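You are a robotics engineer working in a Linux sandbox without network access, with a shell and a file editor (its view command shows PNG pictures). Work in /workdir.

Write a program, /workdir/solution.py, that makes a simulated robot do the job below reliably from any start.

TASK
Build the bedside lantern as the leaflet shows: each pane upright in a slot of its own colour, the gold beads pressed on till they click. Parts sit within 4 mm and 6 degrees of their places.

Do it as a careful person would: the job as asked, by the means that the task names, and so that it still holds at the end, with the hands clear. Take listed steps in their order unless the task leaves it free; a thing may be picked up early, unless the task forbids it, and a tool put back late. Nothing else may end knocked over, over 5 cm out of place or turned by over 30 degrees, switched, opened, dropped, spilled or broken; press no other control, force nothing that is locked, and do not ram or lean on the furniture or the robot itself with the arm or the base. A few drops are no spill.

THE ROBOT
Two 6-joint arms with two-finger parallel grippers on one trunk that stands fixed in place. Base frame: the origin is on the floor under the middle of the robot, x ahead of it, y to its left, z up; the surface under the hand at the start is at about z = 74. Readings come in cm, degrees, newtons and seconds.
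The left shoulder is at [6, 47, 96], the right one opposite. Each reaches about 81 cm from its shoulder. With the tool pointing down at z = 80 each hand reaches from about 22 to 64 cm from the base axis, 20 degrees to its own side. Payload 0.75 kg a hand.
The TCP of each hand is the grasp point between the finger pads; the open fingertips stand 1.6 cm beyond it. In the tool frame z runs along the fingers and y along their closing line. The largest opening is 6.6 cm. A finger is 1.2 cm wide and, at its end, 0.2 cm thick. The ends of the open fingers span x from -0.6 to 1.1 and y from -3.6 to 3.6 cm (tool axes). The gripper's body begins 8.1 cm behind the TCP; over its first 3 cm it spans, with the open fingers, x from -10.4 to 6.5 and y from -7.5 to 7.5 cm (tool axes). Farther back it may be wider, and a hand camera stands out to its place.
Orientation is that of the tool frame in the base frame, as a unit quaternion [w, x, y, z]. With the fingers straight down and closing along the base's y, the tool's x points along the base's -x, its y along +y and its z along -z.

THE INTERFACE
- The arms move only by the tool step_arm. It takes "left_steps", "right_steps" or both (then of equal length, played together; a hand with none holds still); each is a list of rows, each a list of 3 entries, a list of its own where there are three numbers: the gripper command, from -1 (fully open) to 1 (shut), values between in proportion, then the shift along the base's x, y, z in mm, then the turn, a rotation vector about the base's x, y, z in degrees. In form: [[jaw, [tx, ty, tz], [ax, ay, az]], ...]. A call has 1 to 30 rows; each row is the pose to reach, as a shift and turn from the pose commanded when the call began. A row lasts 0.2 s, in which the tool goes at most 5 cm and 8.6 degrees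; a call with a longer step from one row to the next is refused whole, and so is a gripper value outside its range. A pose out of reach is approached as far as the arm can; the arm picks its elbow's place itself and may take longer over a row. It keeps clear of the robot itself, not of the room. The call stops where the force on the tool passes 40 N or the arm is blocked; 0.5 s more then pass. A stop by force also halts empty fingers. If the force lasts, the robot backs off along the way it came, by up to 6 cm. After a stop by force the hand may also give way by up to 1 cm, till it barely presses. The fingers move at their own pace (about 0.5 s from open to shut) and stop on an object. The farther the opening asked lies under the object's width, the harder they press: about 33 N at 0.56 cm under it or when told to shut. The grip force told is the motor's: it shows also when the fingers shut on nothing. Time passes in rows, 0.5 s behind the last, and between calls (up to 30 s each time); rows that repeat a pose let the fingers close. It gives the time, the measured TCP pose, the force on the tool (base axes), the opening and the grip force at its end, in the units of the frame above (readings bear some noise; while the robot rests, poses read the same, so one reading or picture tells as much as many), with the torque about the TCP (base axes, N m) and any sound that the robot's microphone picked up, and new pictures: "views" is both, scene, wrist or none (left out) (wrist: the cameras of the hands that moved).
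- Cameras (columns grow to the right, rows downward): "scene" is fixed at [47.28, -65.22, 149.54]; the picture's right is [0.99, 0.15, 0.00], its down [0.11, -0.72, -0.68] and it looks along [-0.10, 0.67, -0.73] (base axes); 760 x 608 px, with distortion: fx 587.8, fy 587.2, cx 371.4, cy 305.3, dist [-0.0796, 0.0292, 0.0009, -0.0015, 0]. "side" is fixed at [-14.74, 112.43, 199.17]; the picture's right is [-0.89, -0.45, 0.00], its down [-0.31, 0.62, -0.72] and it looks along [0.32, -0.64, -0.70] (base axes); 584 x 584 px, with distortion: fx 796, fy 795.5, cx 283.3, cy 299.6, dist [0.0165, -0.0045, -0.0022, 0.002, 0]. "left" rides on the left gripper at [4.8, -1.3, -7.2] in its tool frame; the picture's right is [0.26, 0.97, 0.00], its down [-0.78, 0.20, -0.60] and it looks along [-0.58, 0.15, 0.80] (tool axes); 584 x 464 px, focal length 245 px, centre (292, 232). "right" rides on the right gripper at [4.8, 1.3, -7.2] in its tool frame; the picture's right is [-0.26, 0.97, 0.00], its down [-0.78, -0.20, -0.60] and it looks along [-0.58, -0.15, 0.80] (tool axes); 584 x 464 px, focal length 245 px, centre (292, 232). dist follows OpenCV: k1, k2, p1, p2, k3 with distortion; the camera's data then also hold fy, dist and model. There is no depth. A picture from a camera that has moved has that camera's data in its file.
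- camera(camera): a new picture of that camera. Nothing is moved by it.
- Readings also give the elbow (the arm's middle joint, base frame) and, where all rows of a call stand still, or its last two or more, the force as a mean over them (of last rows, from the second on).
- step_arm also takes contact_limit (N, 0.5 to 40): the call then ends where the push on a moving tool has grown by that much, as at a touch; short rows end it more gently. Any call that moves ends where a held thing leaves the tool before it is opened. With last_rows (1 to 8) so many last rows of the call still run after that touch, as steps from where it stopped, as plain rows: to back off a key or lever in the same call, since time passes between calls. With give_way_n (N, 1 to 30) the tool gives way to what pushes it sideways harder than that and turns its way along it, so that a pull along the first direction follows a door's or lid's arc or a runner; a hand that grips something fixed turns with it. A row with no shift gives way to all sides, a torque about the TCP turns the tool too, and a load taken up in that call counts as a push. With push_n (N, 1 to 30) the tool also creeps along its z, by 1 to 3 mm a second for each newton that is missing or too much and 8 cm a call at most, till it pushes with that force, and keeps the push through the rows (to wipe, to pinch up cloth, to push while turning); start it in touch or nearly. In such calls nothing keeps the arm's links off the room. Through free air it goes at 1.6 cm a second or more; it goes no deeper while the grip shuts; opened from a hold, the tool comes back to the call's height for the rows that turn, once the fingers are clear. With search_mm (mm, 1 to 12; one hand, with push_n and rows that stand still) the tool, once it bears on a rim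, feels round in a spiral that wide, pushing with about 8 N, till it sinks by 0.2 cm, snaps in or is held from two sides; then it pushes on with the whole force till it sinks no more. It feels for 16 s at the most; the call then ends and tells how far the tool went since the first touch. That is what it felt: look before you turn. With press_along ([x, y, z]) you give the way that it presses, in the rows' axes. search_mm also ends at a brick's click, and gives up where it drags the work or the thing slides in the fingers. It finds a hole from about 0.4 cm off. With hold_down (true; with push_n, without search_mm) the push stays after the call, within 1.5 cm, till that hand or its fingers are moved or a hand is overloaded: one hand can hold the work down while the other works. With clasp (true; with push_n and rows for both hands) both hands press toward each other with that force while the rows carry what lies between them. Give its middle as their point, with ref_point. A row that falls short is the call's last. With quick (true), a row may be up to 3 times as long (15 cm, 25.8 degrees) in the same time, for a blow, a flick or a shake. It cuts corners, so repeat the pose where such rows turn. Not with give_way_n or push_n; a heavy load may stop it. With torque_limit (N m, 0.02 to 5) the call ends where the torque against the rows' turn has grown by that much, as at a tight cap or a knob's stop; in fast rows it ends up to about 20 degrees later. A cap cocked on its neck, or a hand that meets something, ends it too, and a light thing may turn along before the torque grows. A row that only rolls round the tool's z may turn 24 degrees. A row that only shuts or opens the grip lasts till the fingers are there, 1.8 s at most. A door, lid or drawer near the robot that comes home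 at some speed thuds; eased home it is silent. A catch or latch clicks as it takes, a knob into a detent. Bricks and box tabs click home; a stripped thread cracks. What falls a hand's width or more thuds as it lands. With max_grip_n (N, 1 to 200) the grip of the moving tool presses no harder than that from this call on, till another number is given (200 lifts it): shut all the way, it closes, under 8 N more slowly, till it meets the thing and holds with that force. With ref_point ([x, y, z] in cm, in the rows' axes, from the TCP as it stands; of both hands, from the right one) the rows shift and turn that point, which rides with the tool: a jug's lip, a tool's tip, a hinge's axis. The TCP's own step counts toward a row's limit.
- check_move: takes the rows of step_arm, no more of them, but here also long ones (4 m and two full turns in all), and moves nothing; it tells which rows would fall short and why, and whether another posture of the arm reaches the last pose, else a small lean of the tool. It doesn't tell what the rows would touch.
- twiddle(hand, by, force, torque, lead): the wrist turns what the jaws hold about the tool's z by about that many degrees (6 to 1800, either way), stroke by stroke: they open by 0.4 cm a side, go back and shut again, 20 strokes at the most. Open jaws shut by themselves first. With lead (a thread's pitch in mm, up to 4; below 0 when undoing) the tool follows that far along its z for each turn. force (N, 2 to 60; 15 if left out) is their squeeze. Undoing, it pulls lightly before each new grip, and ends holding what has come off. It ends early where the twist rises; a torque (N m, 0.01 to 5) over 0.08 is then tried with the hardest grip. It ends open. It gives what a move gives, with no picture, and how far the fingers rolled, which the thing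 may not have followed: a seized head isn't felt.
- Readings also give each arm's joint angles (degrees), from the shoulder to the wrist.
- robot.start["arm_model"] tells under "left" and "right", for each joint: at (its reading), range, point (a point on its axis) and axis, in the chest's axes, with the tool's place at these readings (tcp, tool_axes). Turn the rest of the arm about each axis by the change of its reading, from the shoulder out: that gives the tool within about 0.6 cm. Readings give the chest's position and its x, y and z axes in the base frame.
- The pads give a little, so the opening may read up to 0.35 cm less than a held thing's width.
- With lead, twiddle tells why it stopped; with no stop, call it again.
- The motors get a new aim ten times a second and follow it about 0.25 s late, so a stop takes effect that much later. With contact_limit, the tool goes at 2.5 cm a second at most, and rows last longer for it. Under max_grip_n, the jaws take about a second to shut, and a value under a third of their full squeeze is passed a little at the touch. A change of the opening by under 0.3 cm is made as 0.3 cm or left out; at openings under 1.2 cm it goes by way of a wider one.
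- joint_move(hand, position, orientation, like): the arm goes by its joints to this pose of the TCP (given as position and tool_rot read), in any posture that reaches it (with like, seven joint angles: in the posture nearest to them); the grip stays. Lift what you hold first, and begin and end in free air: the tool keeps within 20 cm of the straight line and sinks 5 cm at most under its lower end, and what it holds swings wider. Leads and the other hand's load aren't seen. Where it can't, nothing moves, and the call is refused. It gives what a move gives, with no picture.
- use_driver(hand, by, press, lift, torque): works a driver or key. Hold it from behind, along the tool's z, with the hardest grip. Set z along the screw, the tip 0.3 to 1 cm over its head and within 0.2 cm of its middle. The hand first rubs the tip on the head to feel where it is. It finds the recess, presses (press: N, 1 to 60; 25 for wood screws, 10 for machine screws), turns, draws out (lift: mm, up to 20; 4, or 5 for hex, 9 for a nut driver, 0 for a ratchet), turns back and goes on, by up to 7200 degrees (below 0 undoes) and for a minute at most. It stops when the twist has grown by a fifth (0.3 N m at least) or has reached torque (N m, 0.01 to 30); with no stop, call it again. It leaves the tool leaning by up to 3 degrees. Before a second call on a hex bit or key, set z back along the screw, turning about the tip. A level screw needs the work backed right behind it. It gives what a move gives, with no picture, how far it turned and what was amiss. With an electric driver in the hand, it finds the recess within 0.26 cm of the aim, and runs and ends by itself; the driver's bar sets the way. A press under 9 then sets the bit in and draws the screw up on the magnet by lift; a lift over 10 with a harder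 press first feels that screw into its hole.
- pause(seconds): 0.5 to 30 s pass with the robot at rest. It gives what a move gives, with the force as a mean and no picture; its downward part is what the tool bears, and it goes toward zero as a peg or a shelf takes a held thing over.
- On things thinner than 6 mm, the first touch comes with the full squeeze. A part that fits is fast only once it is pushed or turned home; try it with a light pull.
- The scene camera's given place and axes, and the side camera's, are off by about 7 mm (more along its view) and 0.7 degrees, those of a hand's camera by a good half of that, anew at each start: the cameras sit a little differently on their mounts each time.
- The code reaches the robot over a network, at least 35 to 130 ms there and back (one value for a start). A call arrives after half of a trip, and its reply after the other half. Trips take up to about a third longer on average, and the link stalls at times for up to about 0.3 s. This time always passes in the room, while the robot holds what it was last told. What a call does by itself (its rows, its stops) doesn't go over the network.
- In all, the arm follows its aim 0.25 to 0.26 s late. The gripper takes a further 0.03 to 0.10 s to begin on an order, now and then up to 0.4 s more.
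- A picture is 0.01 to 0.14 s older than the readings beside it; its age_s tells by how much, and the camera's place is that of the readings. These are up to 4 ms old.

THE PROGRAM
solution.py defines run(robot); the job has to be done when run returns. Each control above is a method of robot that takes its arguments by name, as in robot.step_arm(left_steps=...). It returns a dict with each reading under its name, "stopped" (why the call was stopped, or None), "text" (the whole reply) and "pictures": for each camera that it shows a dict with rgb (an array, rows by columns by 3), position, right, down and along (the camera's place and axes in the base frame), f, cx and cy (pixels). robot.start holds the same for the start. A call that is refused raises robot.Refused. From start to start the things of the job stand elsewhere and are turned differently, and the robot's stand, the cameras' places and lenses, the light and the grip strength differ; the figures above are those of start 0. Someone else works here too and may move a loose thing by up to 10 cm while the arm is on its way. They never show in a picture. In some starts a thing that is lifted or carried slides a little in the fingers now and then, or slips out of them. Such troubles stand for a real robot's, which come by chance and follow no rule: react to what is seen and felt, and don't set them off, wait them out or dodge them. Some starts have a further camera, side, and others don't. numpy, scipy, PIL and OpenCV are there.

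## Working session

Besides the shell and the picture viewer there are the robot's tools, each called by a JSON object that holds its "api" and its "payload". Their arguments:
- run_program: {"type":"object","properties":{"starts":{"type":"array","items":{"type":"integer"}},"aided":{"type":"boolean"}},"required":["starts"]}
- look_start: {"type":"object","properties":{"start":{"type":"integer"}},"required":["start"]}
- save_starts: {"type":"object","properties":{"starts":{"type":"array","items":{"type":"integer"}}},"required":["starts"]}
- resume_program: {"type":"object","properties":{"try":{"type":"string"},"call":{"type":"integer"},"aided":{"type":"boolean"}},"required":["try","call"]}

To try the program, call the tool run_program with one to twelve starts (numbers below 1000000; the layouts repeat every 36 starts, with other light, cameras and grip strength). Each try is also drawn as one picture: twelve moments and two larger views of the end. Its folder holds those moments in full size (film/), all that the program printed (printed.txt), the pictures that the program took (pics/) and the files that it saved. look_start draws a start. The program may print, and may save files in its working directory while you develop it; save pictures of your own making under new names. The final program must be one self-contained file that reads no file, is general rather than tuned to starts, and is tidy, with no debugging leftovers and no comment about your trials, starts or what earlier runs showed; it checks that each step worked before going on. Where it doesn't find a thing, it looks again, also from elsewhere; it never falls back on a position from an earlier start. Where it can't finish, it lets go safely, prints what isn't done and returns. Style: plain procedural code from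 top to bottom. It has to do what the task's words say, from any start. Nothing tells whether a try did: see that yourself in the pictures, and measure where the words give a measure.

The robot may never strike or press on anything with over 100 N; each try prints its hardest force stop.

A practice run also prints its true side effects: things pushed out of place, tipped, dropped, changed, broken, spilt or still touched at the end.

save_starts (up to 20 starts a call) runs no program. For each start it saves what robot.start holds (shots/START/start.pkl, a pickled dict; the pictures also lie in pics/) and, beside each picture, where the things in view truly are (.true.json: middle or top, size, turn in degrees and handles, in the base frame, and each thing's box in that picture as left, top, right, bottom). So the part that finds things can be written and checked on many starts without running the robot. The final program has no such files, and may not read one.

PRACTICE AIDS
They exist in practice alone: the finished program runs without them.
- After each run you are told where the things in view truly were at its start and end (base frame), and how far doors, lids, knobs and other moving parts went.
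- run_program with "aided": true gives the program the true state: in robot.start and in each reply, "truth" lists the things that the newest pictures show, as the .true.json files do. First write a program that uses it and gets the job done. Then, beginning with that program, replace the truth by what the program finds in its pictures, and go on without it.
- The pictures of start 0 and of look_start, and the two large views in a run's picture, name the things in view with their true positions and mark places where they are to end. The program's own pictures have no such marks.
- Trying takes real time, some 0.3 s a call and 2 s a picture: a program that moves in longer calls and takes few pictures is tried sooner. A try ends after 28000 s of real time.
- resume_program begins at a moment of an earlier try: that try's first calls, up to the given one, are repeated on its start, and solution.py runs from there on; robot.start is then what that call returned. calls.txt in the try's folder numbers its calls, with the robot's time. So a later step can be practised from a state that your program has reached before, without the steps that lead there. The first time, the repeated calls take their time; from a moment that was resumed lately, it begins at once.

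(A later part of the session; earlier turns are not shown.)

{"api": "run_program", "payload": {"starts": [0], "aided": true}}

```text
start 0: the program ran to its end; ended at 34 s after 17 calls; force stops 0; side effects: none; picture: runs/004_start0/film.png
truly, at the start (base frame, cm): lantern plinth middle [51.5, 3.0, 76.5], turned -90.0 degrees; electric candle middle [55.8, -11.8, 78.0], turned 30.0 degrees; lantern post middle [38.5, -12.0, 81.7], turned -90.0 degrees; lantern post middle [38.5, -16.4, 81.7], turned -90.0 degrees; lantern post middle [38.5, -20.8, 81.7], turned -90.0 degrees; lantern post middle [38.5, -25.2, 81.7], turned -90.0 degrees; lantern post middle [38.5, -29.6, 81.7], turned -90.0 degrees; lantern post middle [38.5, -34.0, 81.7], turned -90.0 degrees; green pane middle [41.8, 39.0, 80.4], turned -90.0 degrees; blue pane middle [41.8, 30.0, 80.4], turned -90.0 degrees; orange pane middle [41.8, 21.0, 80.4], turned -90.0 degrees; green pane middle [56.8, 30.0, 80.4], turned -90.0 degrees; blue pane middle [56.8, 21.0, 80.4], turned -90.0 degrees; orange pane middle [56.8, 39.0, 80.4], turned -90.0 degrees; lantern roof middle [56.7, -28.8, 77.4], turned -178.0 degrees; gold bead middle [32.6, 23.6, 75.4], turned 2.0 degrees
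truly, at the end (base frame, cm): lantern plinth middle [52.3, 9.9, 76.5], turned -91.0 degrees; electric candle middle [56.3, -5.1, 78.0], turned 28.0 degrees; lantern post middle [39.0, -4.7, 81.7], turned -92.0 degrees; lantern post middle [38.8, -9.1, 81.7], turned -91.0 degrees; lantern post middle [38.7, -13.5, 81.7], turned -92.0 degrees; lantern post middle [38.6, -17.9, 81.7], turned -92.0 degrees; lantern post middle [38.5, -22.3, 81.7], turned -92.0 degrees; lantern post middle [38.5, -26.7, 81.7], turned -96.0 degrees; green pane middle [43.2, 46.1, 80.4], turned -91.0 degrees; blue pane middle [43.0, 37.1, 80.4], turned -91.0 degrees; orange pane middle [42.9, 28.1, 80.4], turned -91.0 degrees; green pane middle [58.0, 36.8, 80.4], turned -91.0 degrees; blue pane middle [57.8, 27.7, 80.4], turned -91.0 degrees; orange pane middle [58.2, 45.7, 80.4], turned -91.0 degrees; lantern roof middle [56.8, -22.1, 77.4], turned -179.0 degrees; gold bead middle [33.9, 30.8, 75.4], turned 1.0 degrees
.6, 46.31, 126.51]
right_position: [44.02, -7.67, 106.53]
right_tool_rot: [0.083, -0.002, 0.997, -0.001]
right_contact_force: [-2.2, -3.3, -0.8]
right_ft_torque: [0.13, -0.07, 0.05]
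right_grip_width: 6.6
right_gripper_force: 0.1
right_joint angles: [48.6, 47.6, 0.0, 13.8, -7.7, 112.2, 45.0]
right_elbow: [23.3, -27.4, 111.91]
right hand out of reach, approached as far as the arm can: row 5 (row 5: the arm is stretched; short by 1.1 cm and 1.0 degrees)
right joints allow a turn about the tool's z of: [130.0, -220.0]
chest position: [-0.0, -0.01, 96.01]
chest axes: [[1.0, 0.0, 0.0], [0.0, 1.0, 0.0], [0.0, 0.0, 1.0]]
right [ 58.  -8. 105.] err [-13.    -0.2    1.31] [0.1 5.2 0. ] None [0.2, -0.8, 1.4] [47.5, 48.0, 0.0, 13.5, -7.7, 111.7, 44.2]
right [ 58.   8. 105.] err [-12.91 -16.12   0.99] [0.  5.2 0. ] None [0.4, 1.0, 2.3] [47.5, 47.9, 0.0, 14.2, -7.7, 111.1, 44.2]
right [46.  3. 95.] err [-12.95 -16.24   0.32] [-0.7  5.6  0. ] None [5.1, 5.2, 0.3] [49.6, 19.3, 0.0, 84.4, 3.8, 80.5, 48.7]
right [49.  3. 85.] err [-13.19 -16.15   1.5 ] [0.2 4.7 0.2] None [1.4, 1.4, 2.7] [47.0, 27.8, 0.0, 88.5, 4.0, 66.7, 45.0]
right [49.  3. 98.] err [-13.26 -16.08  -0.21] [-1.   6.3  0.3] None [1.3, -0.2, -4.1] [47.0, 22.7, 0.0, 74.4, 3.9, 88.0, 46.3]
right [ 38. -14.  98.] err [-12.98 -15.96   1.36] [0.2 5.3 0.2] None [3.7, 3.8, 0.7] [39.1, -15.4, 0.0, 119.4, 3.6, 80.0, 38.2]
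right [ 53. -28.  88.] err [-13.62 -16.08   1.37] [0.7 5.8 0.1] None [-4.8, -0.3, 1.1] [4.3, 7.7, 0.0, 113.9, 1.3, 64.2, 3.6]
right [ 53. -12.  88.] err [-12.84 -17.72   1.37] [-0.3  5.  -0.5] None [-5.8, -8.9, 3.5] [25.8, 14.9, 0.0, 103.3, 2.1, 66.5, 25.3]
right [ 45. -25. 105.] err [-13.12 -16.02   0.88] [0.5 6.3 0.1] None [1.0, 0.2, -4.0] [11.7, -13.7, 0.0, 105.3, 1.8, 94.5, 11.6]
left [40. 23. 94.] err [-0.39  0.34  0.1 ] [-0.1  0.5  0.2] None [-4.3, 3.3, 1.0] [35.0, 13.6, 0.0, 95.3, 0.4, 71.5, 35.0]
left [30. 22. 90.] err [-0.07  0.12 -0.16] [0.2 0.5 0.2] None [4.5, -4.1, -0.8] [45.9, 5.8, 0.0, 115.1, 0.3, 59.6, 46.0]
left [30. 22. 81.] err [0.05 0.01 0.69] [-0.7 -0.5  0.3] None [1.3, -0.5, 2.2] [46.0, 15.3, 0.0, 120.9, 0.3, 43.0, 46.1]
left [35.  5. 81.] err [-0.25  0.37 -0.08] [0.  0.1 0.1] None [-3.7, 7.2, 1.9] [55.4, 40.6, 0.0, 77.1, 0.1, 62.3, 55.4]
left [35.  5. 81.] err [-0.25  0.37 -0.08] [0.  0.1 0.1] None [-2.8, 4.1, 1.7] [55.4, 40.6, 0.0, 77.1, 0.1, 62.3, 55.4]
left [ 35.   5. 100.] err [-0.06 -0.01 -1.55] [1.3 1.  0. ] None [-0.3, -0.1, -2.4] [55.4, 33.7, 0.0, 54.9, 0.1, 93.1, 55.3]
```

```bash
cd /workdir; ls runs/004_start0 runs/004_start0/pics runs/004_start0/film; cat runs/004_start0/calls.txt | cut -c1-200; head -30 runs/004_start0/printed.txt
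```

```text
runs/004_start0:
calls.txt
film
film.png
log.pkl
pics
printed.txt
solution.py

runs/004_start0/film:
00_0s.png
01_4s.png
02_4s.png
03_10s.png
04_17s.png
05_17s.png
06_24s.png
07_24s.png
08_30s.png
09_34s.png
10_34s.png
11_34s.png

runs/004_start0/pics:
000_left.json
000_left.png
000_right.json
000_right.png
000_scene.json
000_scene.png
000_side.json
000_side.png
002_right.json
002_right.png
002_scene.json
002_scene.png
003_right.json
003_right.png
004_right.json
004_right.png
005_right.json
005_right.png
006_right.json
006_right.png
009_right.json
009_right.png
010_right.json
010_right.png
012_right.json
012_right.png
014_left.json
014_left.png
017_left.json
017_left.png
018_left.json
018_left.png
020_left.json
020_left.png
021_left.json
021_left.png
021_scene.json
021_scene.png
1 2.4 s step_arm
2 4.1 s step_arm
3 5.2 s step_arm
4 6.0 s step_arm
5 8.3 s step_arm
6 10.1 s step_arm
7 12.2 s step_arm
8 14.6 s step_arm
9 17.2 s step_arm
10 19.4 s step_arm
11 22.1 s step_arm
12 24.3 s step_arm
13 26.1 s step_arm
14 28.0 s step_arm
15 30.2 s step_arm
16 31.8 s step_arm
17 34.3 s step_arm
left [ 35.  35. 105.] err [ 0.24 -0.13  0.08] [-0.3  0.2  0.2] None [5.1, -2.9, 1.9] [22.3, -7.9, 0.0, 100.8, 0.4, 87.3, 22.5]
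right [ 50.  -5. 108.] err [-5.98 -2.67 -1.47] [-0.1  5.5  0.2] None [-2.2, -3.3, -0.8] [48.6, 47.6, 0.0, 13.8, -7.7, 112.2, 45.0]
time_s: 4.1
left_position: [35.24, 34.87, 105.08]
left_tool_rot: [-0.002, -0.002, 1.0, -0.003]
left_contact_force: [5.3, -2.2, 1.2]
left_ft_torque: [0.02, -0.15, -0.01]
left_grip_width: 6.6
left_gripper_force: 0.1
left_joint angles: [22.3, -7.9, 0.0, 100.8, 0.4, 87.3, 22.5]
left_elbow: [7.6, 46.31, 126.51]
right_position: [44.02, -7.67, 106.53]
right_tool_rot: [0.083, -0.002, 0.997, -0.001]
right_contact_force: [-2.2, -3.3, -0.8]
right_ft_torque: [0.13, -0.07, 0.05]
right_grip_width: 6.6
right_gripper_force: 0.1
right_joint angles: [48.6, 47.6, 0.0, 13.8, -7.7, 112.2, 45.0]
right_elbow: [23.3, -27.4, 111.91]
right hand out of reach, approached as far as the arm can: row 5 (row 5: the arm is stretched; short by 1.1 cm and 1.0 degrees)
right joints allow a turn about the tool's z of: [130.0, -220.0]
chest position: [-0.0, -0.01, 96.01]
chest axes: [[1.0, 0.0, 0.0], [0.0, 1.0, 0.0], [0.0, 0.0, 1.0]]
right [ 58.  -8. 105.] err [-13.    -0.2    1.31] [0.1 5.2 0. ] None [0.2, -0.8, 1.4] [47.5, 48.0, 0.0, 13.5, -7.7, 111.7, 44.2]
right [ 58.   8. 105.] err [-12.91 -16.12   0.99] [0.  5.2 0. ] None [0.4, 1.0, 2.3] [47.5, 47.9, 0.0, 14.2, -7.7, 111.1, 44.2]
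right [46.  3. 95.] err [-12.95 -16.24   0.32] [-0.7  5.6  0. ] None [5.1, 5.2, 0.3] [49.6, 19.3, 0.0, 84.4, 3.8, 80.5, 48.7]
right [49.  3. 85.] err [-13.19 -16.15   1.5 ] [0.2 4.7 0.2] None [1.4, 1.4, 2.7] [47.0, 27.8, 0.0, 88.5, 4.0, 66.7, 45.0]
right [49.  3. 98.] err [-13.26 -16.08  -0.21] [-1.   6.3  0.3] None [1.3, -0.2, -4.1] [47.0, 22.7, 0.0, 74.4, 3.9, 88.0, 46.3]
right [ 38. -14.  98.] err [-12.98 -15.96   1.36] [0.2 5.3 0.2] None [3.7, 3.8, 0.7] [39.1, -15.4, 0.0, 119.4, 3.6, 80.0, 38.2]
right [ 53. -28.  88.] err [-13.62 -16.08   1.37] [0.7 5.8 0.1] None [-4.8, -0.3, 1.1] [4.3, 7.7, 0.0, 113.9, 1.3, 64.2, 3.6]
```

View /workdir/runs/004_start0/film.png

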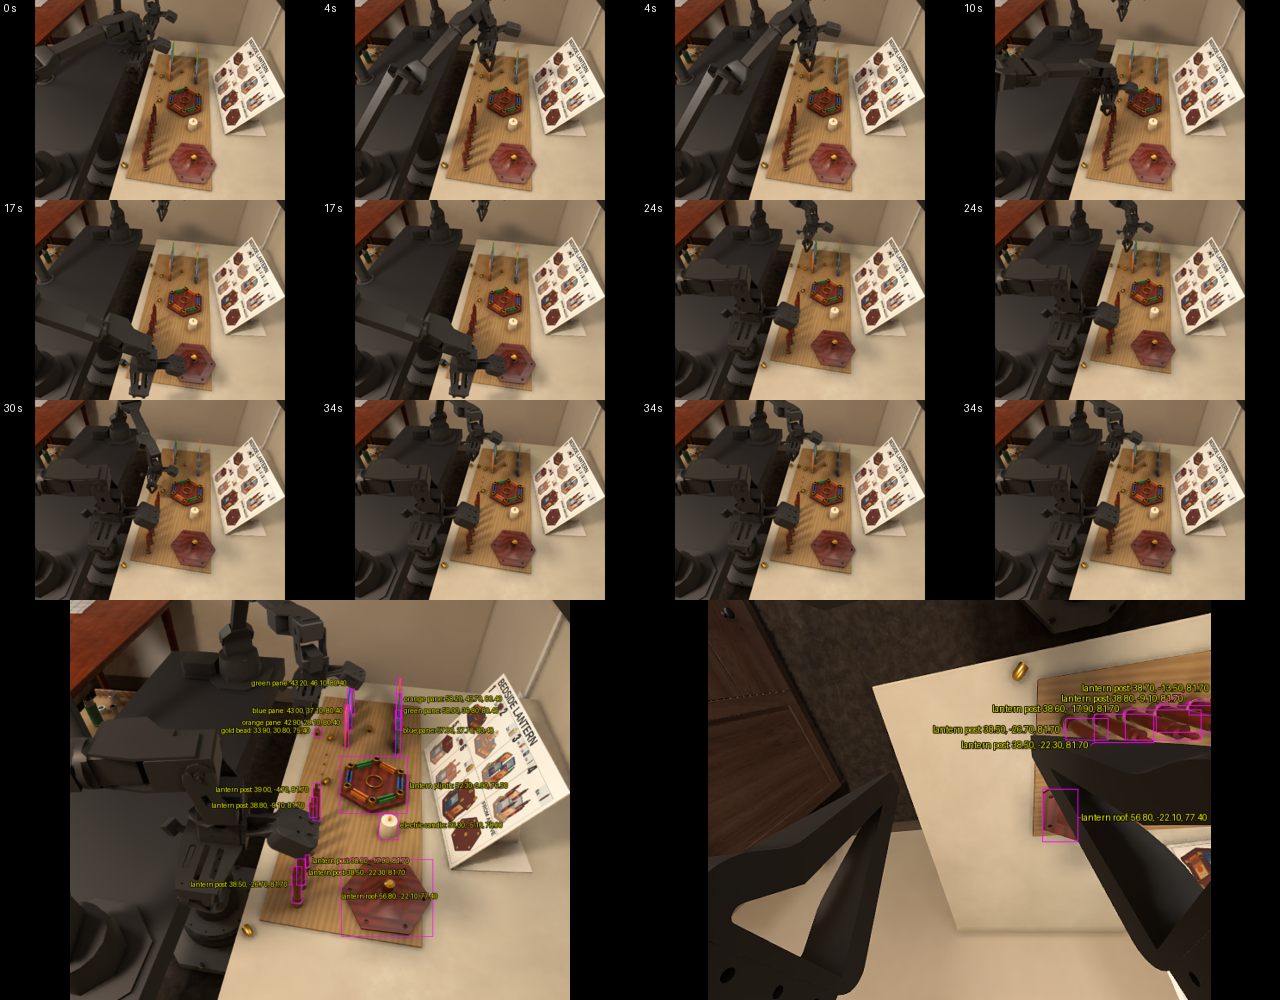

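```bash
cd /workdir; cat > kin.py <<'E'
import numpy as np
from scipy.spatial.transform import Rotation as Rot
def R_of(q): return Rot.from_quat([q[1],q[2],q[3],q[0]]).as_matrix()
DOWN=np.diag([-1.,1,-1])
def rz(a): return Rot.from_euler('z',a,degrees=True).as_matrix()
def ry(a): return Rot.from_euler('y',a,degrees=True).as_matrix()
def rx(a): return Rot.from_euler('x',a,degrees=True).as_matrix()
def fk(m,q):
    R=np.eye(3);t=np.zeros(3)
    for a,p,ax,qq in zip(m['at'],m['point'],m['axis'],q):
        ax=np.array(ax,float)
        if not ax.any(): continue
        Q=Rot.from_rotvec(ax/np.linalg.norm(ax)*np.radians(qq-a)).as_matrix()
        t=t+R@(np.array(p)-Q@np.array(p)); R=R@Q
    return R@np.array(m['tcp'])+t+[0,0,96], R@np.array(m['tool_axes']).T
E
python3 -c "
from kin import *
import pickle
d=pickle.load(open('shots/0/start.pkl','rb'))
log=pickle.load(open('runs/004_start0/log.pkl','rb'))
for h in('left','right'):
    m=d['arm_model'][h]
    print(h,[np.round(x,3) for x in fk(m,[0]*7)])
    for r in log[::2]:
        p,R=fk(m,r[h+'_joint angles']); print(np.round(p-r[h+'_position'],2),np.round(Rot.from_matrix(R@R_of(r[h+'_tool_rot']).T).as_rotvec(degrees=True),2))
print(log[1].keys())
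print(log[1]['truth'][:2])
for r in log: 
    for c in ('left','right'):
        if c in r.get('pictures',{}):
            p=r['pictures'][c];R=R_of(r[c+'_tool_rot']);print(c,np.round(R.T@(p['position']-r[c+'_position']),2),np.round(R.T@p['right'],3),np.round(R.T@p['along'],3),p['age_s'])
"
python3 -c "
import cv2,numpy as np
ims=[cv2.imread('runs/004_start0/pics/%s.png'%n) for n in ['003_right','005_right','014_left','017_left','018_left','020_left']]
cv2.imwrite('v/a.png',np.vstack([np.hstack(ims[:3]),np.hstack(ims[3:])]))
"
```

```text
left [array([ 11.938,  47.004, 175.967]), array([[ 1.   ,  0.001, -0.001],
       [-0.001,  1.   , -0.   ],
       [ 0.001,  0.   ,  1.   ]])]
[ 0.01 -0.01 -0.03] [0.05 0.06 0.04]
[ 0.01 -0.01 -0.03] [0.05 0.06 0.04]
[ 0.01  0.   -0.03] [0.05 0.06 0.04]
[ 0.02  0.   -0.03] [0.05 0.06 0.04]
[ 0.02  0.   -0.03] [0.05 0.06 0.04]
[ 0.02  0.   -0.03] [0.05 0.06 0.04]
[0.04 0.03 0.03] [-0.05  0.02  0.07]
[-0.03 -0.04  0.07] [-0.05 -0.09 -0.02]
[ 0.    0.02 -0.02] [ 0.08 -0.03 -0.06]
right [array([ 11.955, -47.003, 175.978]), array([[ 1.   , -0.001, -0.001],
       [ 0.001,  1.   , -0.   ],
       [ 0.001, -0.   ,  1.   ]])]
[ 0.03 -0.02  0.04] [ 0.04  0.02 -0.07]
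[-0.05  0.02 -0.03] [-0.1  -0.02 -0.03]
[-0.02  0.01  0.04] [-0.05 -0.1   0.09]
[ 0.01 -0.03  0.03] [-0.01 -0.03  0.  ]
[-0.05 -0.01 -0.03] [ 0.05 -0.02 -0.09]
[-0.01  0.01 -0.02] [ 0.07 -0.01 -0.02]
[-0.01  0.01 -0.03] [ 0.07 -0.01 -0.02]
[-0.01  0.01 -0.03] [ 0.07 -0.01 -0.02]
[-0.01  0.01 -0.03] [ 0.07 -0.01 -0.02]
dict_keys(['stopped', 'text', 'time_s', 'left_position', 'left_tool_rot', 'left_contact_force', 'left_ft_torque', 'left_grip_width', 'left_gripper_force', 'left_joint angles', 'left_elbow', 'right_position', 'right_tool_rot', 'right_contact_force', 'right_ft_torque', 'right_grip_width', 'right_gripper_force', 'right_joint angles', 'right_elbow', 'right hand out of reach, approached as far as the arm can', "right joints allow a turn about the tool's z of", 'chest position', 'chest axes', 'truth', 'pictures'])
[{'name': 'lantern plinth', 'centre': [51.5, 3.0, 76.5], 'size': [19.6, 17.0, 3.8], 'yaw': -90.0, 'tilt': 0, 'foot_top_z': [74.6, 78.4]}, {'name': 'electric candle', 'centre': [55.8, -11.8, 78.0], 'size': [3.8, 3.8, 6.8], 'yaw': 30.0, 'tilt': 0, 'foot_top_z': [74.6, 81.4]}]
right [ 4.78  1.35 -7.31] [-0.257  0.966 -0.001] [-0.577 -0.153  0.802] 0.1
right [ 4.83  1.35 -7.28] [-0.258  0.966  0.002] [-0.578 -0.155  0.801] 0.113
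right [ 4.78  1.35 -7.29] [-0.257  0.966  0.001] [-0.577 -0.154  0.802] 0.107
right [ 4.81  1.36 -7.31] [-0.256  0.967  0.001] [-0.577 -0.154  0.802] 0.109
right [ 4.78  1.35 -7.32] [-0.257  0.966 -0.001] [-0.576 -0.153  0.803] 0.099
right [ 4.82  1.38 -7.29] [-0.259  0.966  0.001] [-0.576 -0.155  0.803] 0.101
right [ 4.81  1.37 -7.29] [-0.259  0.966 -0.001] [-0.578 -0.154  0.802] 0.098
right [ 4.78  1.36 -7.28] [-0.257  0.966  0.   ] [-0.577 -0.154  0.802] 0.087
left [ 4.85 -1.23 -7.16] [ 0.253  0.967 -0.   ] [-0.577  0.151  0.803] 0.098
left [ 4.84 -1.25 -7.19] [0.254 0.967 0.001] [-0.577  0.151  0.803] 0.112
left [ 4.88 -1.23 -7.18] [0.254 0.967 0.001] [-0.578  0.151  0.802] 0.111
left [ 4.88 -1.24 -7.18] [0.254 0.967 0.001] [-0.578  0.151  0.802] 0.112
left [ 4.84 -1.23 -7.17] [0.254 0.967 0.   ] [-0.578  0.151  0.802] 0.1
```

View /workdir/v/a.png

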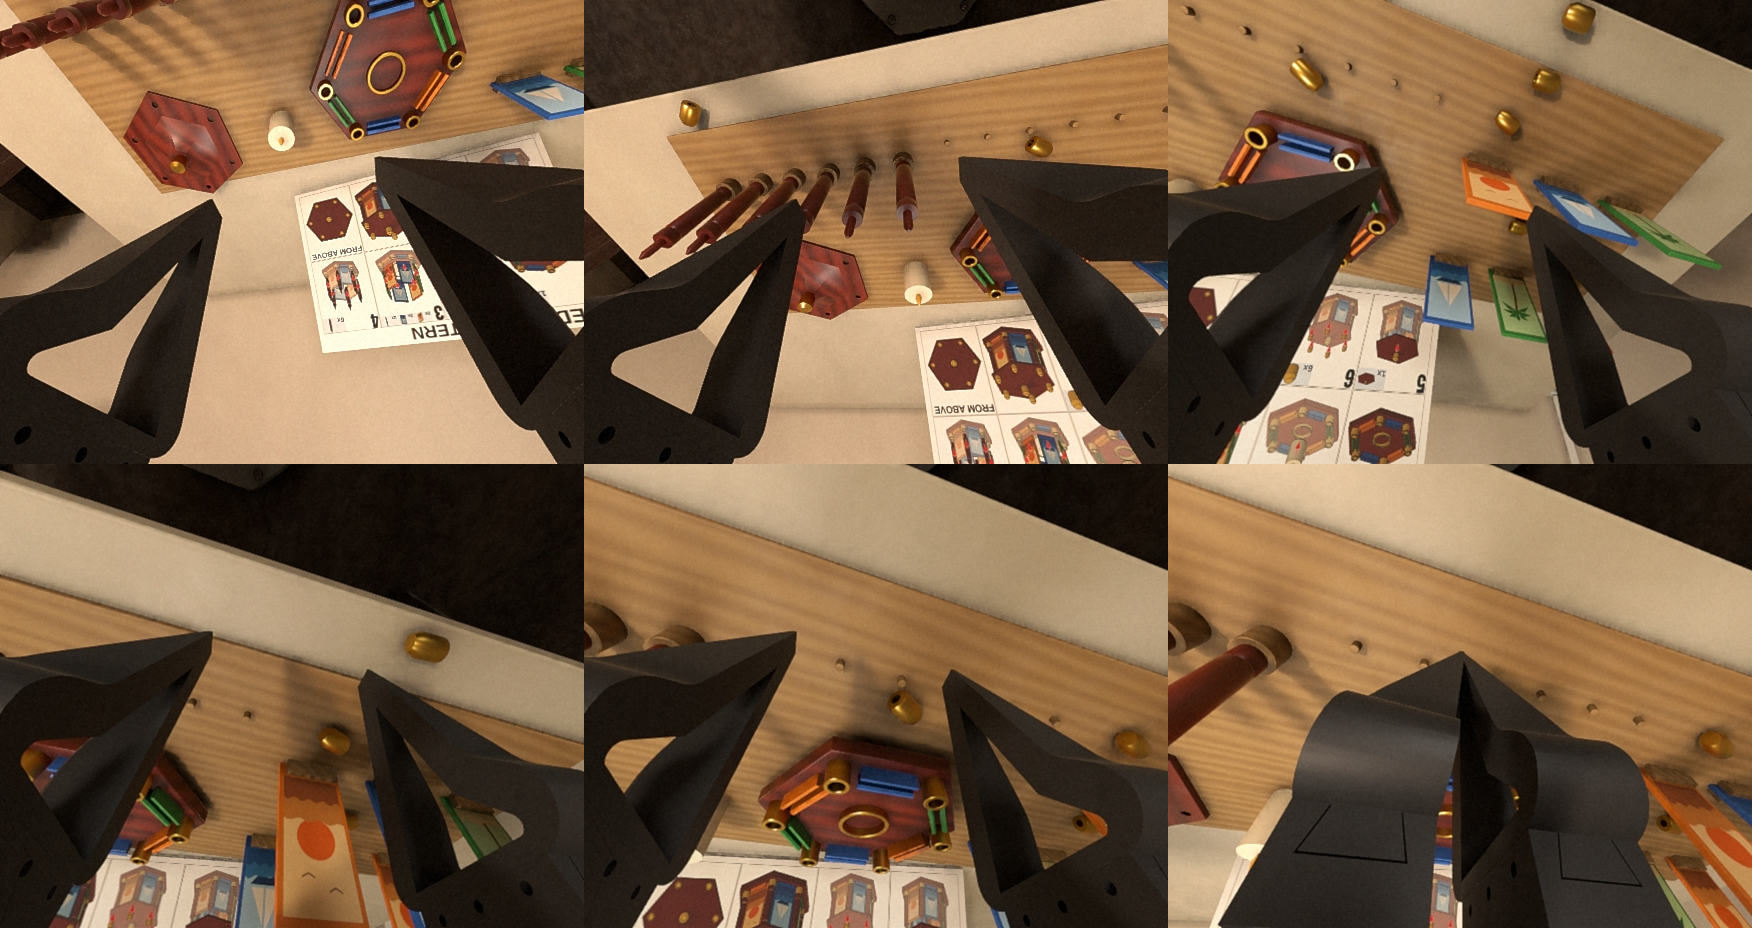

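```bash
cd /workdir; cat >> kin.py <<'E'
SH={'left':np.array([6,47,96.]),'right':np.array([6,-47,96.])}
LU=np.hypot(30,5.955); AU=np.degrees(np.arctan2(5.955,30)); LF=30.0; LW=19.97
RANGE=np.array([[-175,175],[-104,70],[2,178],[-175,175],[-105,126],[-175,175]],float)
def fk0(h,q):
    s=-1 if h=='left' else 1
    R=rz(s*q[0])@ry(q[1]); p=SH[h]+R@[5.955,0,30]
    R=R@ry(q[2]); e=p; p=p+R@[0,0,LF]
    R=R@rz(s*q[3])@ry(q[4])@rz(s*q[5])
    return p+R@[0,0,LW],R
def ik(h,p,R,flip=False):
    s=-1 if h=='left' else 1
    w=np.array(p)-R[:,2]*LW-SH[h]; d=np.linalg.norm(w)
    c=(d*d-LU*LU-LF*LF)/(2*LU*LF)
    if abs(c)>1: return None
    b=np.degrees(np.arccos(c))
    q1=np.degrees(np.arctan2(w[1],w[0]))
    el=np.degrees(np.arctan2(np.hypot(w[0],w[1]),w[2]))
    q2=el-np.degrees(np.arctan2(LF*np.sin(np.radians(b)),LU+LF*c))-AU
    q3=b+AU
    M=(rz(q1)@ry(q2+q3)).T@R
    sg=-1 if flip else 1
    q5=sg*np.degrees(np.arccos(np.clip(M[2,2],-1,1)))
    q4=np.degrees(np.arctan2(sg*M[1,2],sg*M[0,2])); q6=np.degrees(np.arctan2(sg*M[2,1],-sg*M[2,0]))
    return np.array([s*q1,q2,q3,s*q4,q5,s*q6])
E
python3 -c "
from kin import *
import pickle
log=pickle.load(open('runs/004_start0/log.pkl','rb'))
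for h in('left','right'):
    for r in log[::3]:
        q=np.delete(r[h+'_joint angles'],2)
        p,R=fk0(h,q); print(np.round(p-r[h+'_position'],2),np.round(Rot.from_matrix(R@R_of(r[h+'_tool_rot']).T).as_rotvec(degrees=True),2), np.round(ik(h,p,R)-q,2))
"
python3 -c "
import cv2,numpy as np
ims=[]
for s,box in [(8,(30,60,330,330)),(4,(20,70,320,370))]:
    im=cv2.imread('shots/%d/pics/000_scene.png'%s)[box[1]:box[1]+270,box[0]:box[2]]
    ims.append(cv2.resize(im,None,fx=3,fy=3,interpolation=cv2.INTER_CUBIC))
cv2.imwrite('v/a.png',np.hstack(ims))
"
```

```text
[ 0.01 -0.02 -0.03] [ 0.05  0.11 -0.01] [-0.  0.  0.  0. -0. -0.]
[ 0.01 -0.02 -0.03] [ 0.05  0.11 -0.01] [-0.  0.  0.  0. -0. -0.]
[ 0.02 -0.01 -0.03] [ 0.05  0.11 -0.01] [-0.  0.  0.  0. -0. -0.]
[ 0.02 -0.01 -0.03] [ 0.05  0.11 -0.01] [-0.  0.  0.  0. -0. -0.]
[0.03 0.02 0.03] [-0.05  0.07  0.02] [-0. -0. -0. -0.  0.  0.]
[-0.04 -0.04  0.07] [-0.05 -0.04 -0.07] [ 0. -0.  0. -0.  0.  0.]
[ 0.02 -0.02  0.04] [ 0.04  0.06 -0.03] [-0. -0.  0. -0. -0. -0.]
[-0.06  0.02  0.06] [-0.02 -0.    0.1 ] [ 0. -0.  0.  0. -0.  0.]
[ 0.01 -0.03  0.03] [-0.    0.02  0.05] [ 0. -0.  0.  0.  0.  0.]
[ 0.01 -0.02  0.02] [0.02 0.01 0.04] [ 0.  0.  0. -0. -0.  0.]
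[-0.01  0.02 -0.02] [0.07 0.03 0.03] [ 0.  0. -0.  0.  0.  0.]
[-0.01  0.02 -0.02] [0.07 0.03 0.03] [ 0.  0. -0.  0.  0.  0.]
```

```bash
cd /workdir; cat > explore_head.py <<'E'
import pickle
def run(robot):
    st=robot.start
    cmd={h:[np.array(st[h+'_position']),R_of(st[h+'_tool_rot'])] for h in('left','right')}
    log=[]
    def go(h,p,R,jaw=-1,views=None):
        p=np.array(p,float); p0,R0=cmd[h]
        assert ik(h,p,R) is not None,(h,p)
        rv=Rot.from_matrix(R@R0.T).as_rotvec(degrees=True)
        n=int(max(np.linalg.norm(p-p0)/3,np.linalg.norm(rv)/7))+1
        rows=[[jaw,list((p-p0)*10*(i+1)/n),list(rv*(i+1)/n)] for i in range(n)]
        rows+=[rows[-1]]*2
        kw={h+'_steps':rows}
        if views: kw['views']=views
        r=robot.step_arm(**kw); cmd[h]=[p,R]
        Rm=R_of(r[h+'_tool_rot'])
        print(h,p,'err',np.round(np.array(r[h+'_position'])-p,2),np.round(Rot.from_matrix(Rm@R.T).as_rotvec(degrees=True),1),r['stopped'],r[h+'_contact_force'],r[h+'_joint angles'])
        log.append(r)
        pickle.dump(log,open('log.pkl','wb'))
        return r
    def T(h,p,tilt,roll=0):
        az=np.degrees(np.arctan2(p[1]-SH[h][1],p[0]-6))
        return rz(az)@ry(-tilt)@DOWN@rz(roll)
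    def g(h,p,tilt,roll=0,**k): return go(h,p,T(h,p,tilt,roll),**k)
E
cat > ex2.py <<'E'
    go('left',[35,35,105],DOWN)
    g('right',[45,-15,105],30)
    g('right',[60,-5,105],55,views='wrist')
    g('right',[64,-2,100],60,views='wrist')
    g('right',[62,2,100],65,60,views='wrist')
    g('right',[52,-1,95],30,views='wrist')
    g('right',[53,2,88],30,views='wrist')
    g('right',[54,3,84],35,views='wrist')
    g('right',[45,-15,102],15)
    g('right',[40,-12,96],15,views='wrist')
    g('right',[41,-11,93],30,views='wrist')
    g('right',[41,-11,100],30)
    g('right',[57,-10,95],30)
    g('right',[57,-10,86],30,views='wrist')
    g('right',[58,-26,88],20,views='wrist')
    g('right',[45,-35,105],0)
    g('left',[60,12,105],55,views='wrist')
    g('left',[65,6,100],62,views='wrist')
    g('left',[43,21,98],15)
    g('left',[43,21,91],15,views='wrist')
    g('left',[36,21,95],0)
    g('left',[33,23.5,85],0)
    g('left',[33.5,23.5,79],0,views='wrist')
    g('left',[33.5,23.5,95],0)
    g('left',[37,3,95],10)
    g('left',[37,3,79.5],10,views='wrist')
    g('left',[37,3,100],10,views='both')
E
cat kin.py explore_head.py ex2.py > solution.py
cat > dry.py <<'E'
import sys,pickle,numpy as np
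import solution
d=pickle.load(open('shots/0/start.pkl','rb'))
class R:
    start=d
    def step_arm(self,**k):
        for h in('left_steps','right_steps'):
            if h in k: assert len(k[h])<=30
        return {k:v for k,v in d.items() if k!='pictures'}
solution.run(R())
E
python3 dry.py | tail -2; rm -f log.pkl
```

```text
left [37.   3.  79.5] err [-5.11 12.26 22.87] [ 5.8  9.4 54.6] None [-0.1, -0.2, -0.3] [50.8, 10.7, 0.0, 83.3, 0.0, 87.1, 50.6]
left [ 37.   3. 100.] err [-5.11 12.26  2.37] [ 5.8  9.4 54.6] None [-0.1, -0.2, -0.3] [50.8, 10.7, 0.0, 83.3, 0.0, 87.1, 50.6]
```

{"api": "run_program", "payload": {"starts": [0], "aided": true}}

```text
start 0: the program ran to its end; ended at 60 s after 27 calls; force stops 0; side effects: none; picture: runs/005_start0/film.png
truly, at the start (base frame, cm): lantern plinth middle [51.5, 3.0, 76.5], turned -90.0 degrees; electric candle middle [55.8, -11.8, 78.0], turned 30.0 degrees; lantern post middle [38.5, -12.0, 81.7], turned -90.0 degrees; lantern post middle [38.5, -16.4, 81.7], turned -90.0 degrees; lantern post middle [38.5, -20.8, 81.7], turned -90.0 degrees; lantern post middle [38.5, -25.2, 81.7], turned -90.0 degrees; lantern post middle [38.5, -29.6, 81.7], turned -90.0 degrees; lantern post middle [38.5, -34.0, 81.7], turned -90.0 degrees; green pane middle [41.8, 39.0, 80.4], turned -90.0 degrees; blue pane middle [41.8, 30.0, 80.4], turned -90.0 degrees; orange pane middle [41.8, 21.0, 80.4], turned -90.0 degrees; green pane middle [56.8, 30.0, 80.4], turned -90.0 degrees; blue pane middle [56.8, 21.0, 80.4], turned -90.0 degrees; orange pane middle [56.8, 39.0, 80.4], turned -90.0 degrees; lantern roof middle [56.7, -28.8, 77.4], turned -178.0 degrees; gold bead middle [32.6, 23.6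, 75.4], turned 2.0 degrees
truly, at the end (base frame, cm): lantern plinth middle [51.5, 3.0, 76.5], turned -90.0 degrees; electric candle middle [55.8, -11.8, 78.0], turned 30.0 degrees; lantern post middle [38.5, -12.0, 81.7], turned -90.0 degrees; lantern post middle [38.5, -16.4, 81.7], turned -90.0 degrees; lantern post middle [38.5, -20.8, 81.7], turned -90.0 degrees; lantern post middle [38.5, -25.2, 81.7], turned -90.0 degrees; lantern post middle [38.5, -29.6, 81.7], turned -90.0 degrees; lantern post middle [38.5, -34.0, 81.7], turned -90.0 degrees; green pane middle [41.8, 39.0, 80.4], turned -90.0 degrees; blue pane middle [41.8, 30.0, 80.4], turned -90.0 degrees; orange pane middle [41.8, 21.0, 80.4], turned -90.0 degrees; green pane middle [56.8, 30.0, 80.4], turned -90.0 degrees; blue pane middle [56.8, 21.0, 80.4], turned -90.0 degrees; orange pane middle [56.8, 39.0, 80.4], turned -90.0 degrees; lantern roof middle [56.7, -28.8, 77.4], turned -178.0 degrees; gold bead middle [32.6, 23.6, 75.4], turned 2.0 degrees
1.0]
right [54.  3. 84.] err [-0.06 -0.28  0.13] [0.4 0.8 0.1] None [1.6, 2.0, 2.6] [45.8, 57.1, 0.0, 45.8, 1.4, 42.3, -1.0]
right [ 45. -15. 102.] err [ 0.21  0.07 -1.  ] [-0.2  1.6  0.3] None [4.0, 3.9, -1.0] [38.9, 20.3, 0.0, 72.8, 1.1, 73.3, -0.9]
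right [ 40. -12.  96.] err [-0.01 -0.1  -0.82] [-0.2  1.6  0.2] None [5.5, 5.5, 0.5] [45.3, 18.3, 0.0, 87.3, 1.3, 60.7, -1.1]
right [ 41. -11.  93.] err [-0.07 -0.2  -0.8 ] [-0.3  1.6  0.3] None [5.2, 5.7, -0.3] [45.2, 15.4, 0.0, 101.6, 2.0, 34.4, -2.1]
right [ 41. -11. 100.] err [-0.25 -0.19 -1.34] [-0.7  1.9  0.6] None [0.1, 0.1, -4.4] [45.3, 11.0, 0.0, 94.6, 1.8, 46.3, -1.8]
right [ 57. -10.  95.] err [-0.31 -0.1  -0.37] [0.4 0.7 0.5] None [-9.5, -5.2, -2.3] [35.7, 37.9, 0.0, 59.8, 1.2, 52.7, -1.1]
right [ 57. -10.  86.] err [-0.18 -0.02  0.36] [0.8 0.4 0.5] None [1.4, 0.6, 1.9] [35.7, 42.6, 0.0, 67.6, 1.7, 39.7, -1.7]
right [ 58. -26.  88.] err [-0.19 -0.15 -1.33] [0.4 1.3 0. ] None [8.9, 3.5, -2.5] [21.6, 34.3, 0.0, 79.0, 1.3, 47.8, -1.1]
right [ 45. -35. 105.] err [-0.06  0.04 -0.95] [0.4 1.8 0. ] None [0.6, 0.4, -3.2] [16.8, 10.5, 0.0, 80.2, 0.9, 90.9, -0.5]
left [ 60.  12. 105.] err [-0.16  0.26 -0.64] [ 0.3  1.2 -0.4] None [-6.3, 4.1, -1.3] [32.5, 25.5, 0.0, 72.9, 2.1, 27.9, -2.0]
left [ 65.   6. 100.] err [-0.13  0.27 -0.83] [ 0.4  1.4 -0.6] None [-8.0, 4.9, -0.3] [34.4, 42.4, 0.0, 57.6, 3.5, 19.4, -3.4]
left [43. 21. 98.] err [ 0.2  -0.04 -0.71] [-0.   1.3 -0.2] None [6.1, -4.2, 0.0] [34.6, 11.0, 0.0, 93.8, 1.0, 61.3, -1.0]
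left [43. 21. 91.] err [0.05 0.04 0.5 ] [-0.6  0.4  0. ] None [1.0, 0.6, 2.8] [34.7, 13.9, 0.0, 101.6, 1.0, 49.5, -0.9]
left [36. 21. 95.] err [-0.23  0.28 -0.84] [0.3 1.7 0.1] None [0.7, 0.6, -3.8] [40.4, 11.1, 0.0, 98.7, 0.9, 71.7, -0.8]
left [33.  23.5 85. ] err [0.02 0.03 0.59] [-0.8  0.3  0.3] None [1.3, -0.4, 2.7] [40.5, 12.1, 0.0, 116.1, 1.0, 51.5, -0.8]
left [33.5 23.5 79. ] err [-0.09 -0.04  0.61] [-0.9  0.3 -0.1] None [1.4, -0.8, 1.7] [40.2, 20.5, 0.0, 118.0, 1.4, 41.1, -1.5]
left [33.5 23.5 95. ] err [-0.37  0.17 -0.57] [ 0.2  1.8 -0.2] None [1.4, -1.2, -3.8] [40.1, 4.7, 0.0, 106.8, 1.2, 70.0, -1.1]
left [37.  3. 95.] err [-0.06  0.24 -0.23] [-0.2  0.9  0. ] None [-5.4, 7.9, -2.0] [54.4, 31.0, 0.0, 66.9, 1.0, 72.5, -0.5]
left [37.   3.  79.5] err [0.14 0.08 0.36] [-0.5  0.5  0.2] None [1.4, -1.5, 1.7] [54.4, 41.5, 0.0, 78.5, 1.0, 49.8, -0.9]
left [ 37.   3. 100.] err [-0.04  0.09 -1.74] [ 1.2  2.  -0.3] None [-0.5, -1.0, -3.1] [54.4, 32.2, 0.0, 58.2, 1.0, 81.8, -0.6]
```

```bash
cd /workdir; ls runs/005_start0/pics/*.png | xargs -n1 basename | tr '\n' ' '; cat > mont.py <<'E'
import cv2,numpy as np,sys
def mont(files,cols,scale=1,rot=False,out='v/a.png',crop=None):
    ims=[]
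    for f in files:
        im=cv2.imread(f)
        if crop: im=im[crop[1]:crop[3],crop[0]:crop[2]]
        if rot: im=im[::-1,::-1].copy()
        if scale!=1: im=cv2.resize(im,None,fx=scale,fy=scale,interpolation=cv2.INTER_CUBIC if scale>1 else cv2.INTER_AREA)
        im=im.copy()
        cv2.putText(im,f.split('/')[-1][:-4],(3,14),0,0.5,(0,255,255),1)
        ims.append(im)
    H=max(i.shape[0] for i in ims);W=max(i.shape[1] for i in ims)
    ims=[np.pad(i,((0,H-i.shape[0]),(0,W-i.shape[1]),(0,0))) for i in ims]
    while len(ims)%cols: ims.append(ims[0]*0)
    cv2.imwrite(out,np.vstack([np.hstack(ims[i:i+cols]) for i in range(0,len(ims),cols)]))
if __name__=='__main__':
    import argparse
    a=argparse.ArgumentParser();a.add_argument('dir');a.add_argument('names',nargs='+');a.add_argument('-c',type=int,default=3);a.add_argument('-s',type=float,default=1);a.add_argument('-r',action='store_true');a.add_argument('-k',type=int,nargs=4)
    a=a.parse_args()
    import glob
    fs=[f for n in a.names for f in sorted(glob.glob(f'{a.dir}/{n}*.png'))]
    mont(fs,a.c,a.s,a.r,crop=a.k)
E
python3 mont.py runs/005_start0/pics 003 004 005 '02[0-2]_left' -c 3 -r
```

```text
000_left.png 000_right.png 000_scene.png 000_side.png 004_right.png 005_right.png 006_right.png 008_right.png 009_right.png 010_right.png 013_right.png 014_right.png 018_right.png 020_right.png 022_left.png 024_left.png 026_left.png 030_left.png 034_left.png 036_left.png 036_scene.png 
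```

View /workdir/v/a.png

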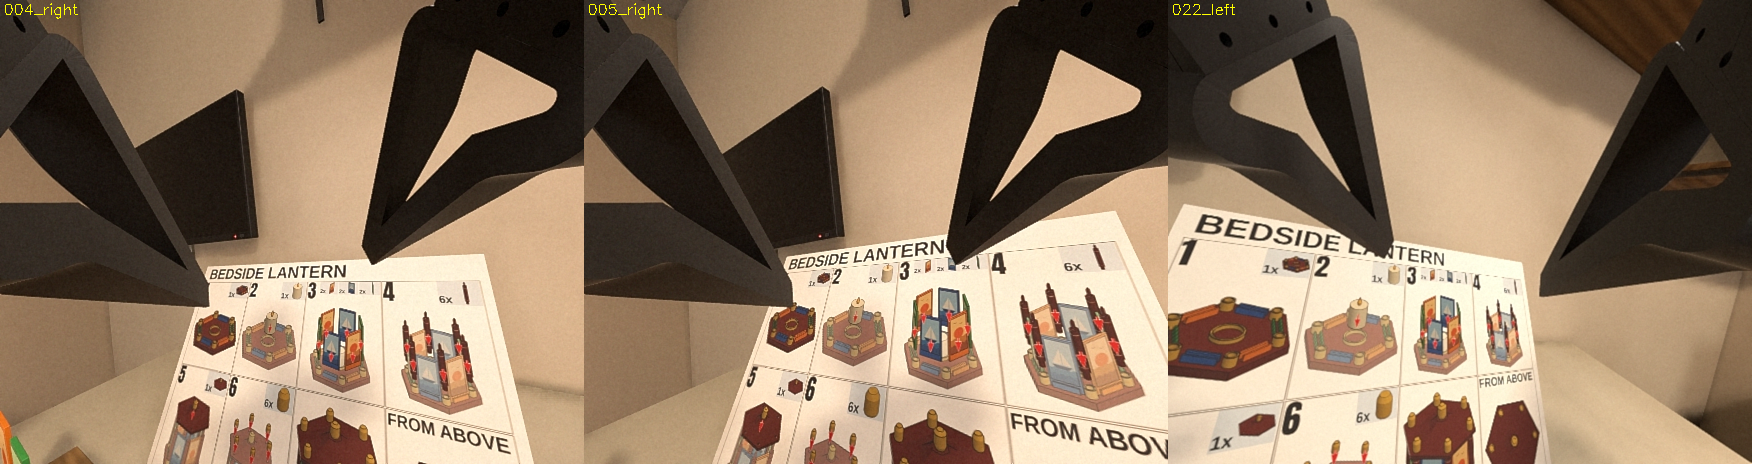

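```bash
cd /workdir; python3 mont.py runs/005_start0/pics 008 009 010 013 014 018 020 026 034 -c 3 -r
```

```text
(no output)
```

View /workdir/v/a.png

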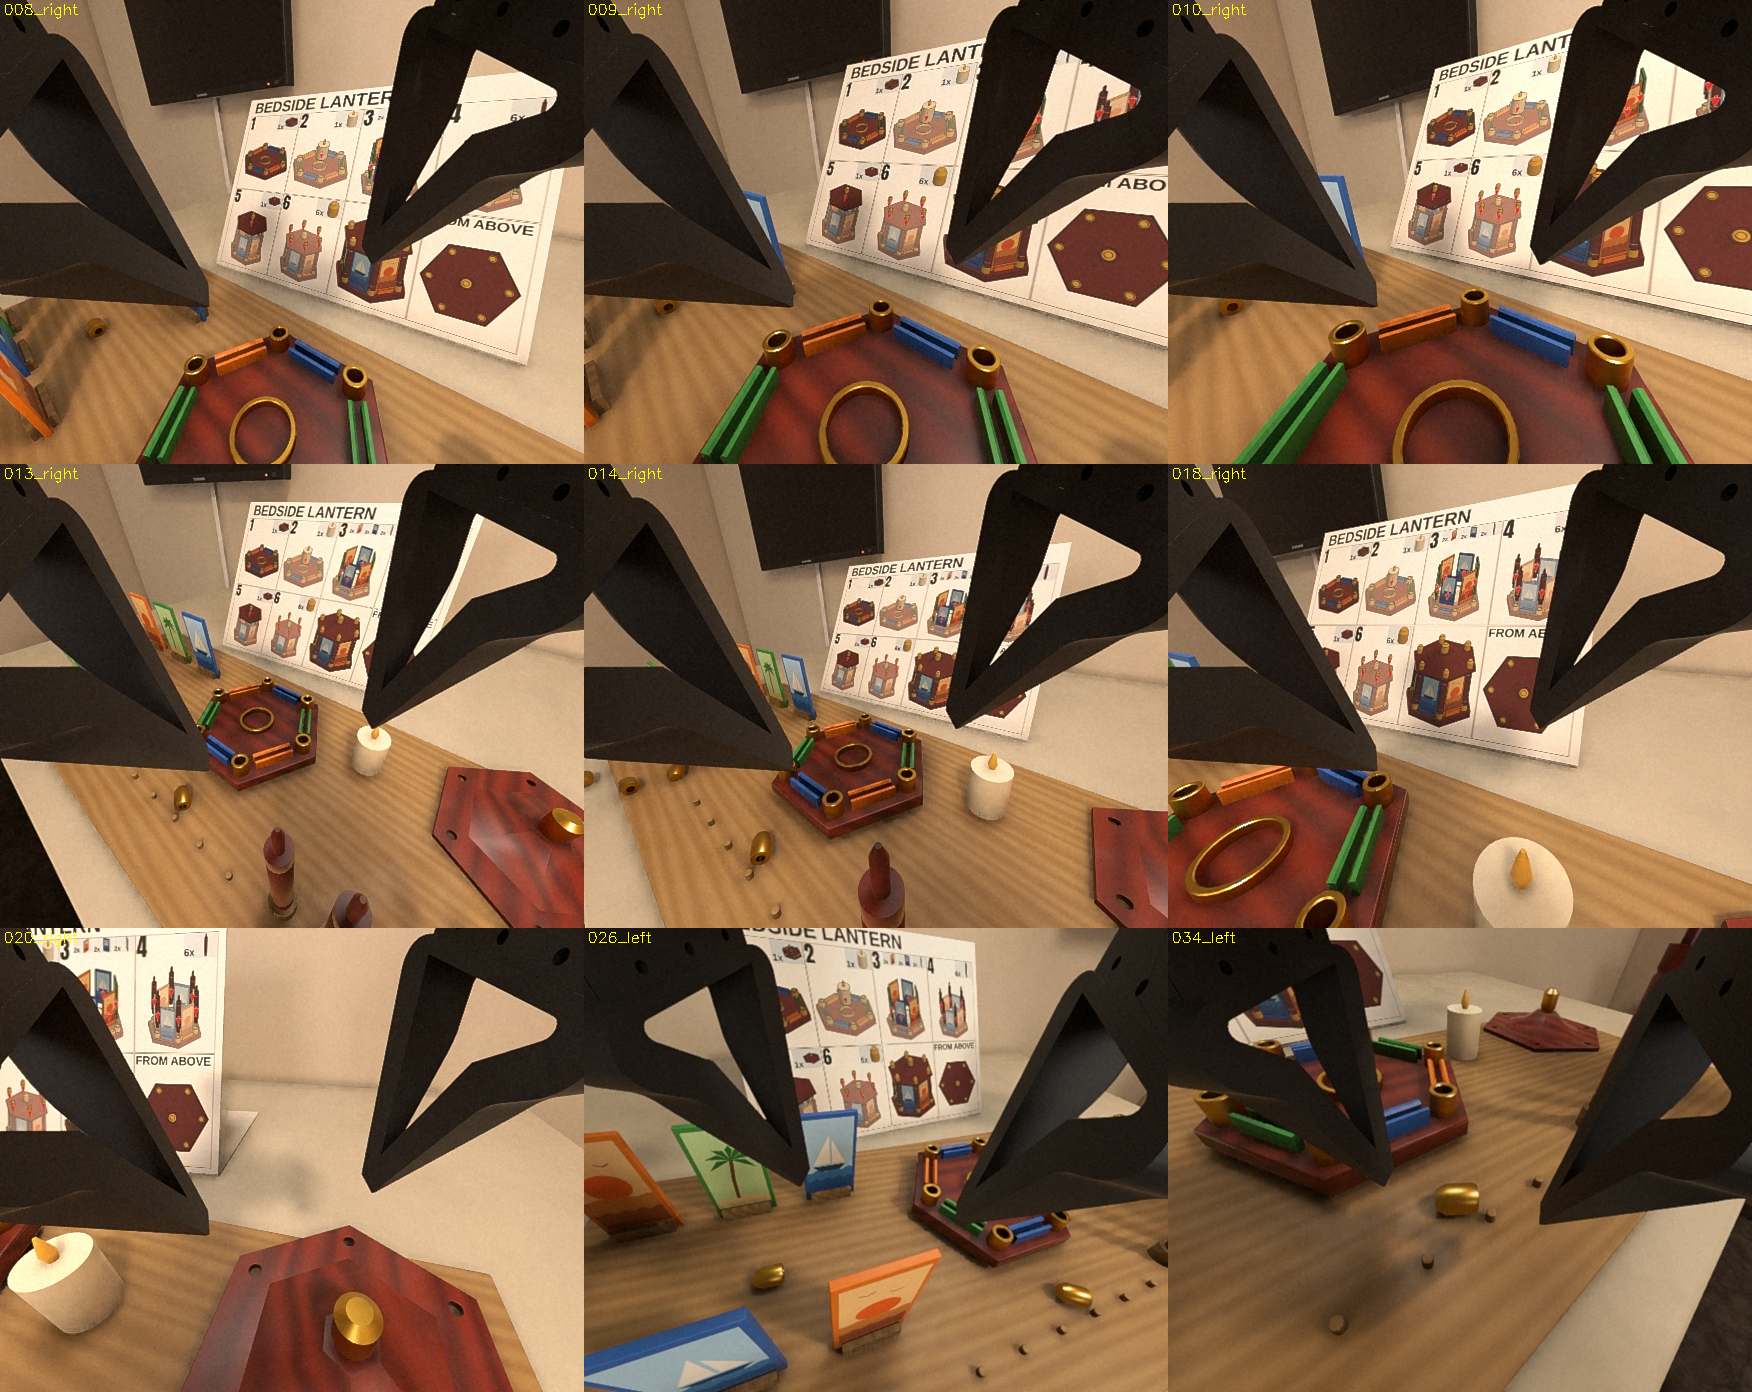

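```bash
cd /workdir; python3 -c "
import cv2,numpy as np
def c(n,x0,y0,w,h,s):
    im=cv2.imread('runs/005_start0/pics/%s.png'%n)[::-1,::-1][y0:y0+h,x0:x0+w]
    im=np.clip(255*(im/255.)**0.75,0,255).astype(np.uint8)
    return cv2.resize(im,None,fx=s,fy=s,interpolation=cv2.INTER_CUBIC)
a=c('010_right',130,275,380,130,4)
b=np.hstack([c('034_left',170,120,190,180,4),c('026_left',220,300,190,164,4)[:720] if 0 else np.pad(c('026_left',220,300,190,164,4),((0,64),(0,0),(0,0)))])
cv2.imwrite('v/a.png',np.vstack([a,b]))
"; python3 mont.py runs/005_start0/pics 030 -c 1 -s 1.5 -r; mv v/a.png v/b.png;  python3 -c "
import cv2,numpy as np
def c(n,x0,y0,w,h,s):
    im=cv2.imread('runs/005_start0/pics/%s.png'%n)[::-1,::-1][y0:y0+h,x0:x0+w]
    im=np.clip(255*(im/255.)**0.75,0,255).astype(np.uint8)
    return cv2.resize(im,None,fx=s,fy=s,interpolation=cv2.INTER_CUBIC)
a=c('010_right',130,275,380,130,4)
b=np.hstack([c('034_left',170,130,190,164,4),c('026_left',220,300,190,164,4)])
cv2.imwrite('v/a.png',np.vstack([a,b]))
"
```

```text
(no output)
```

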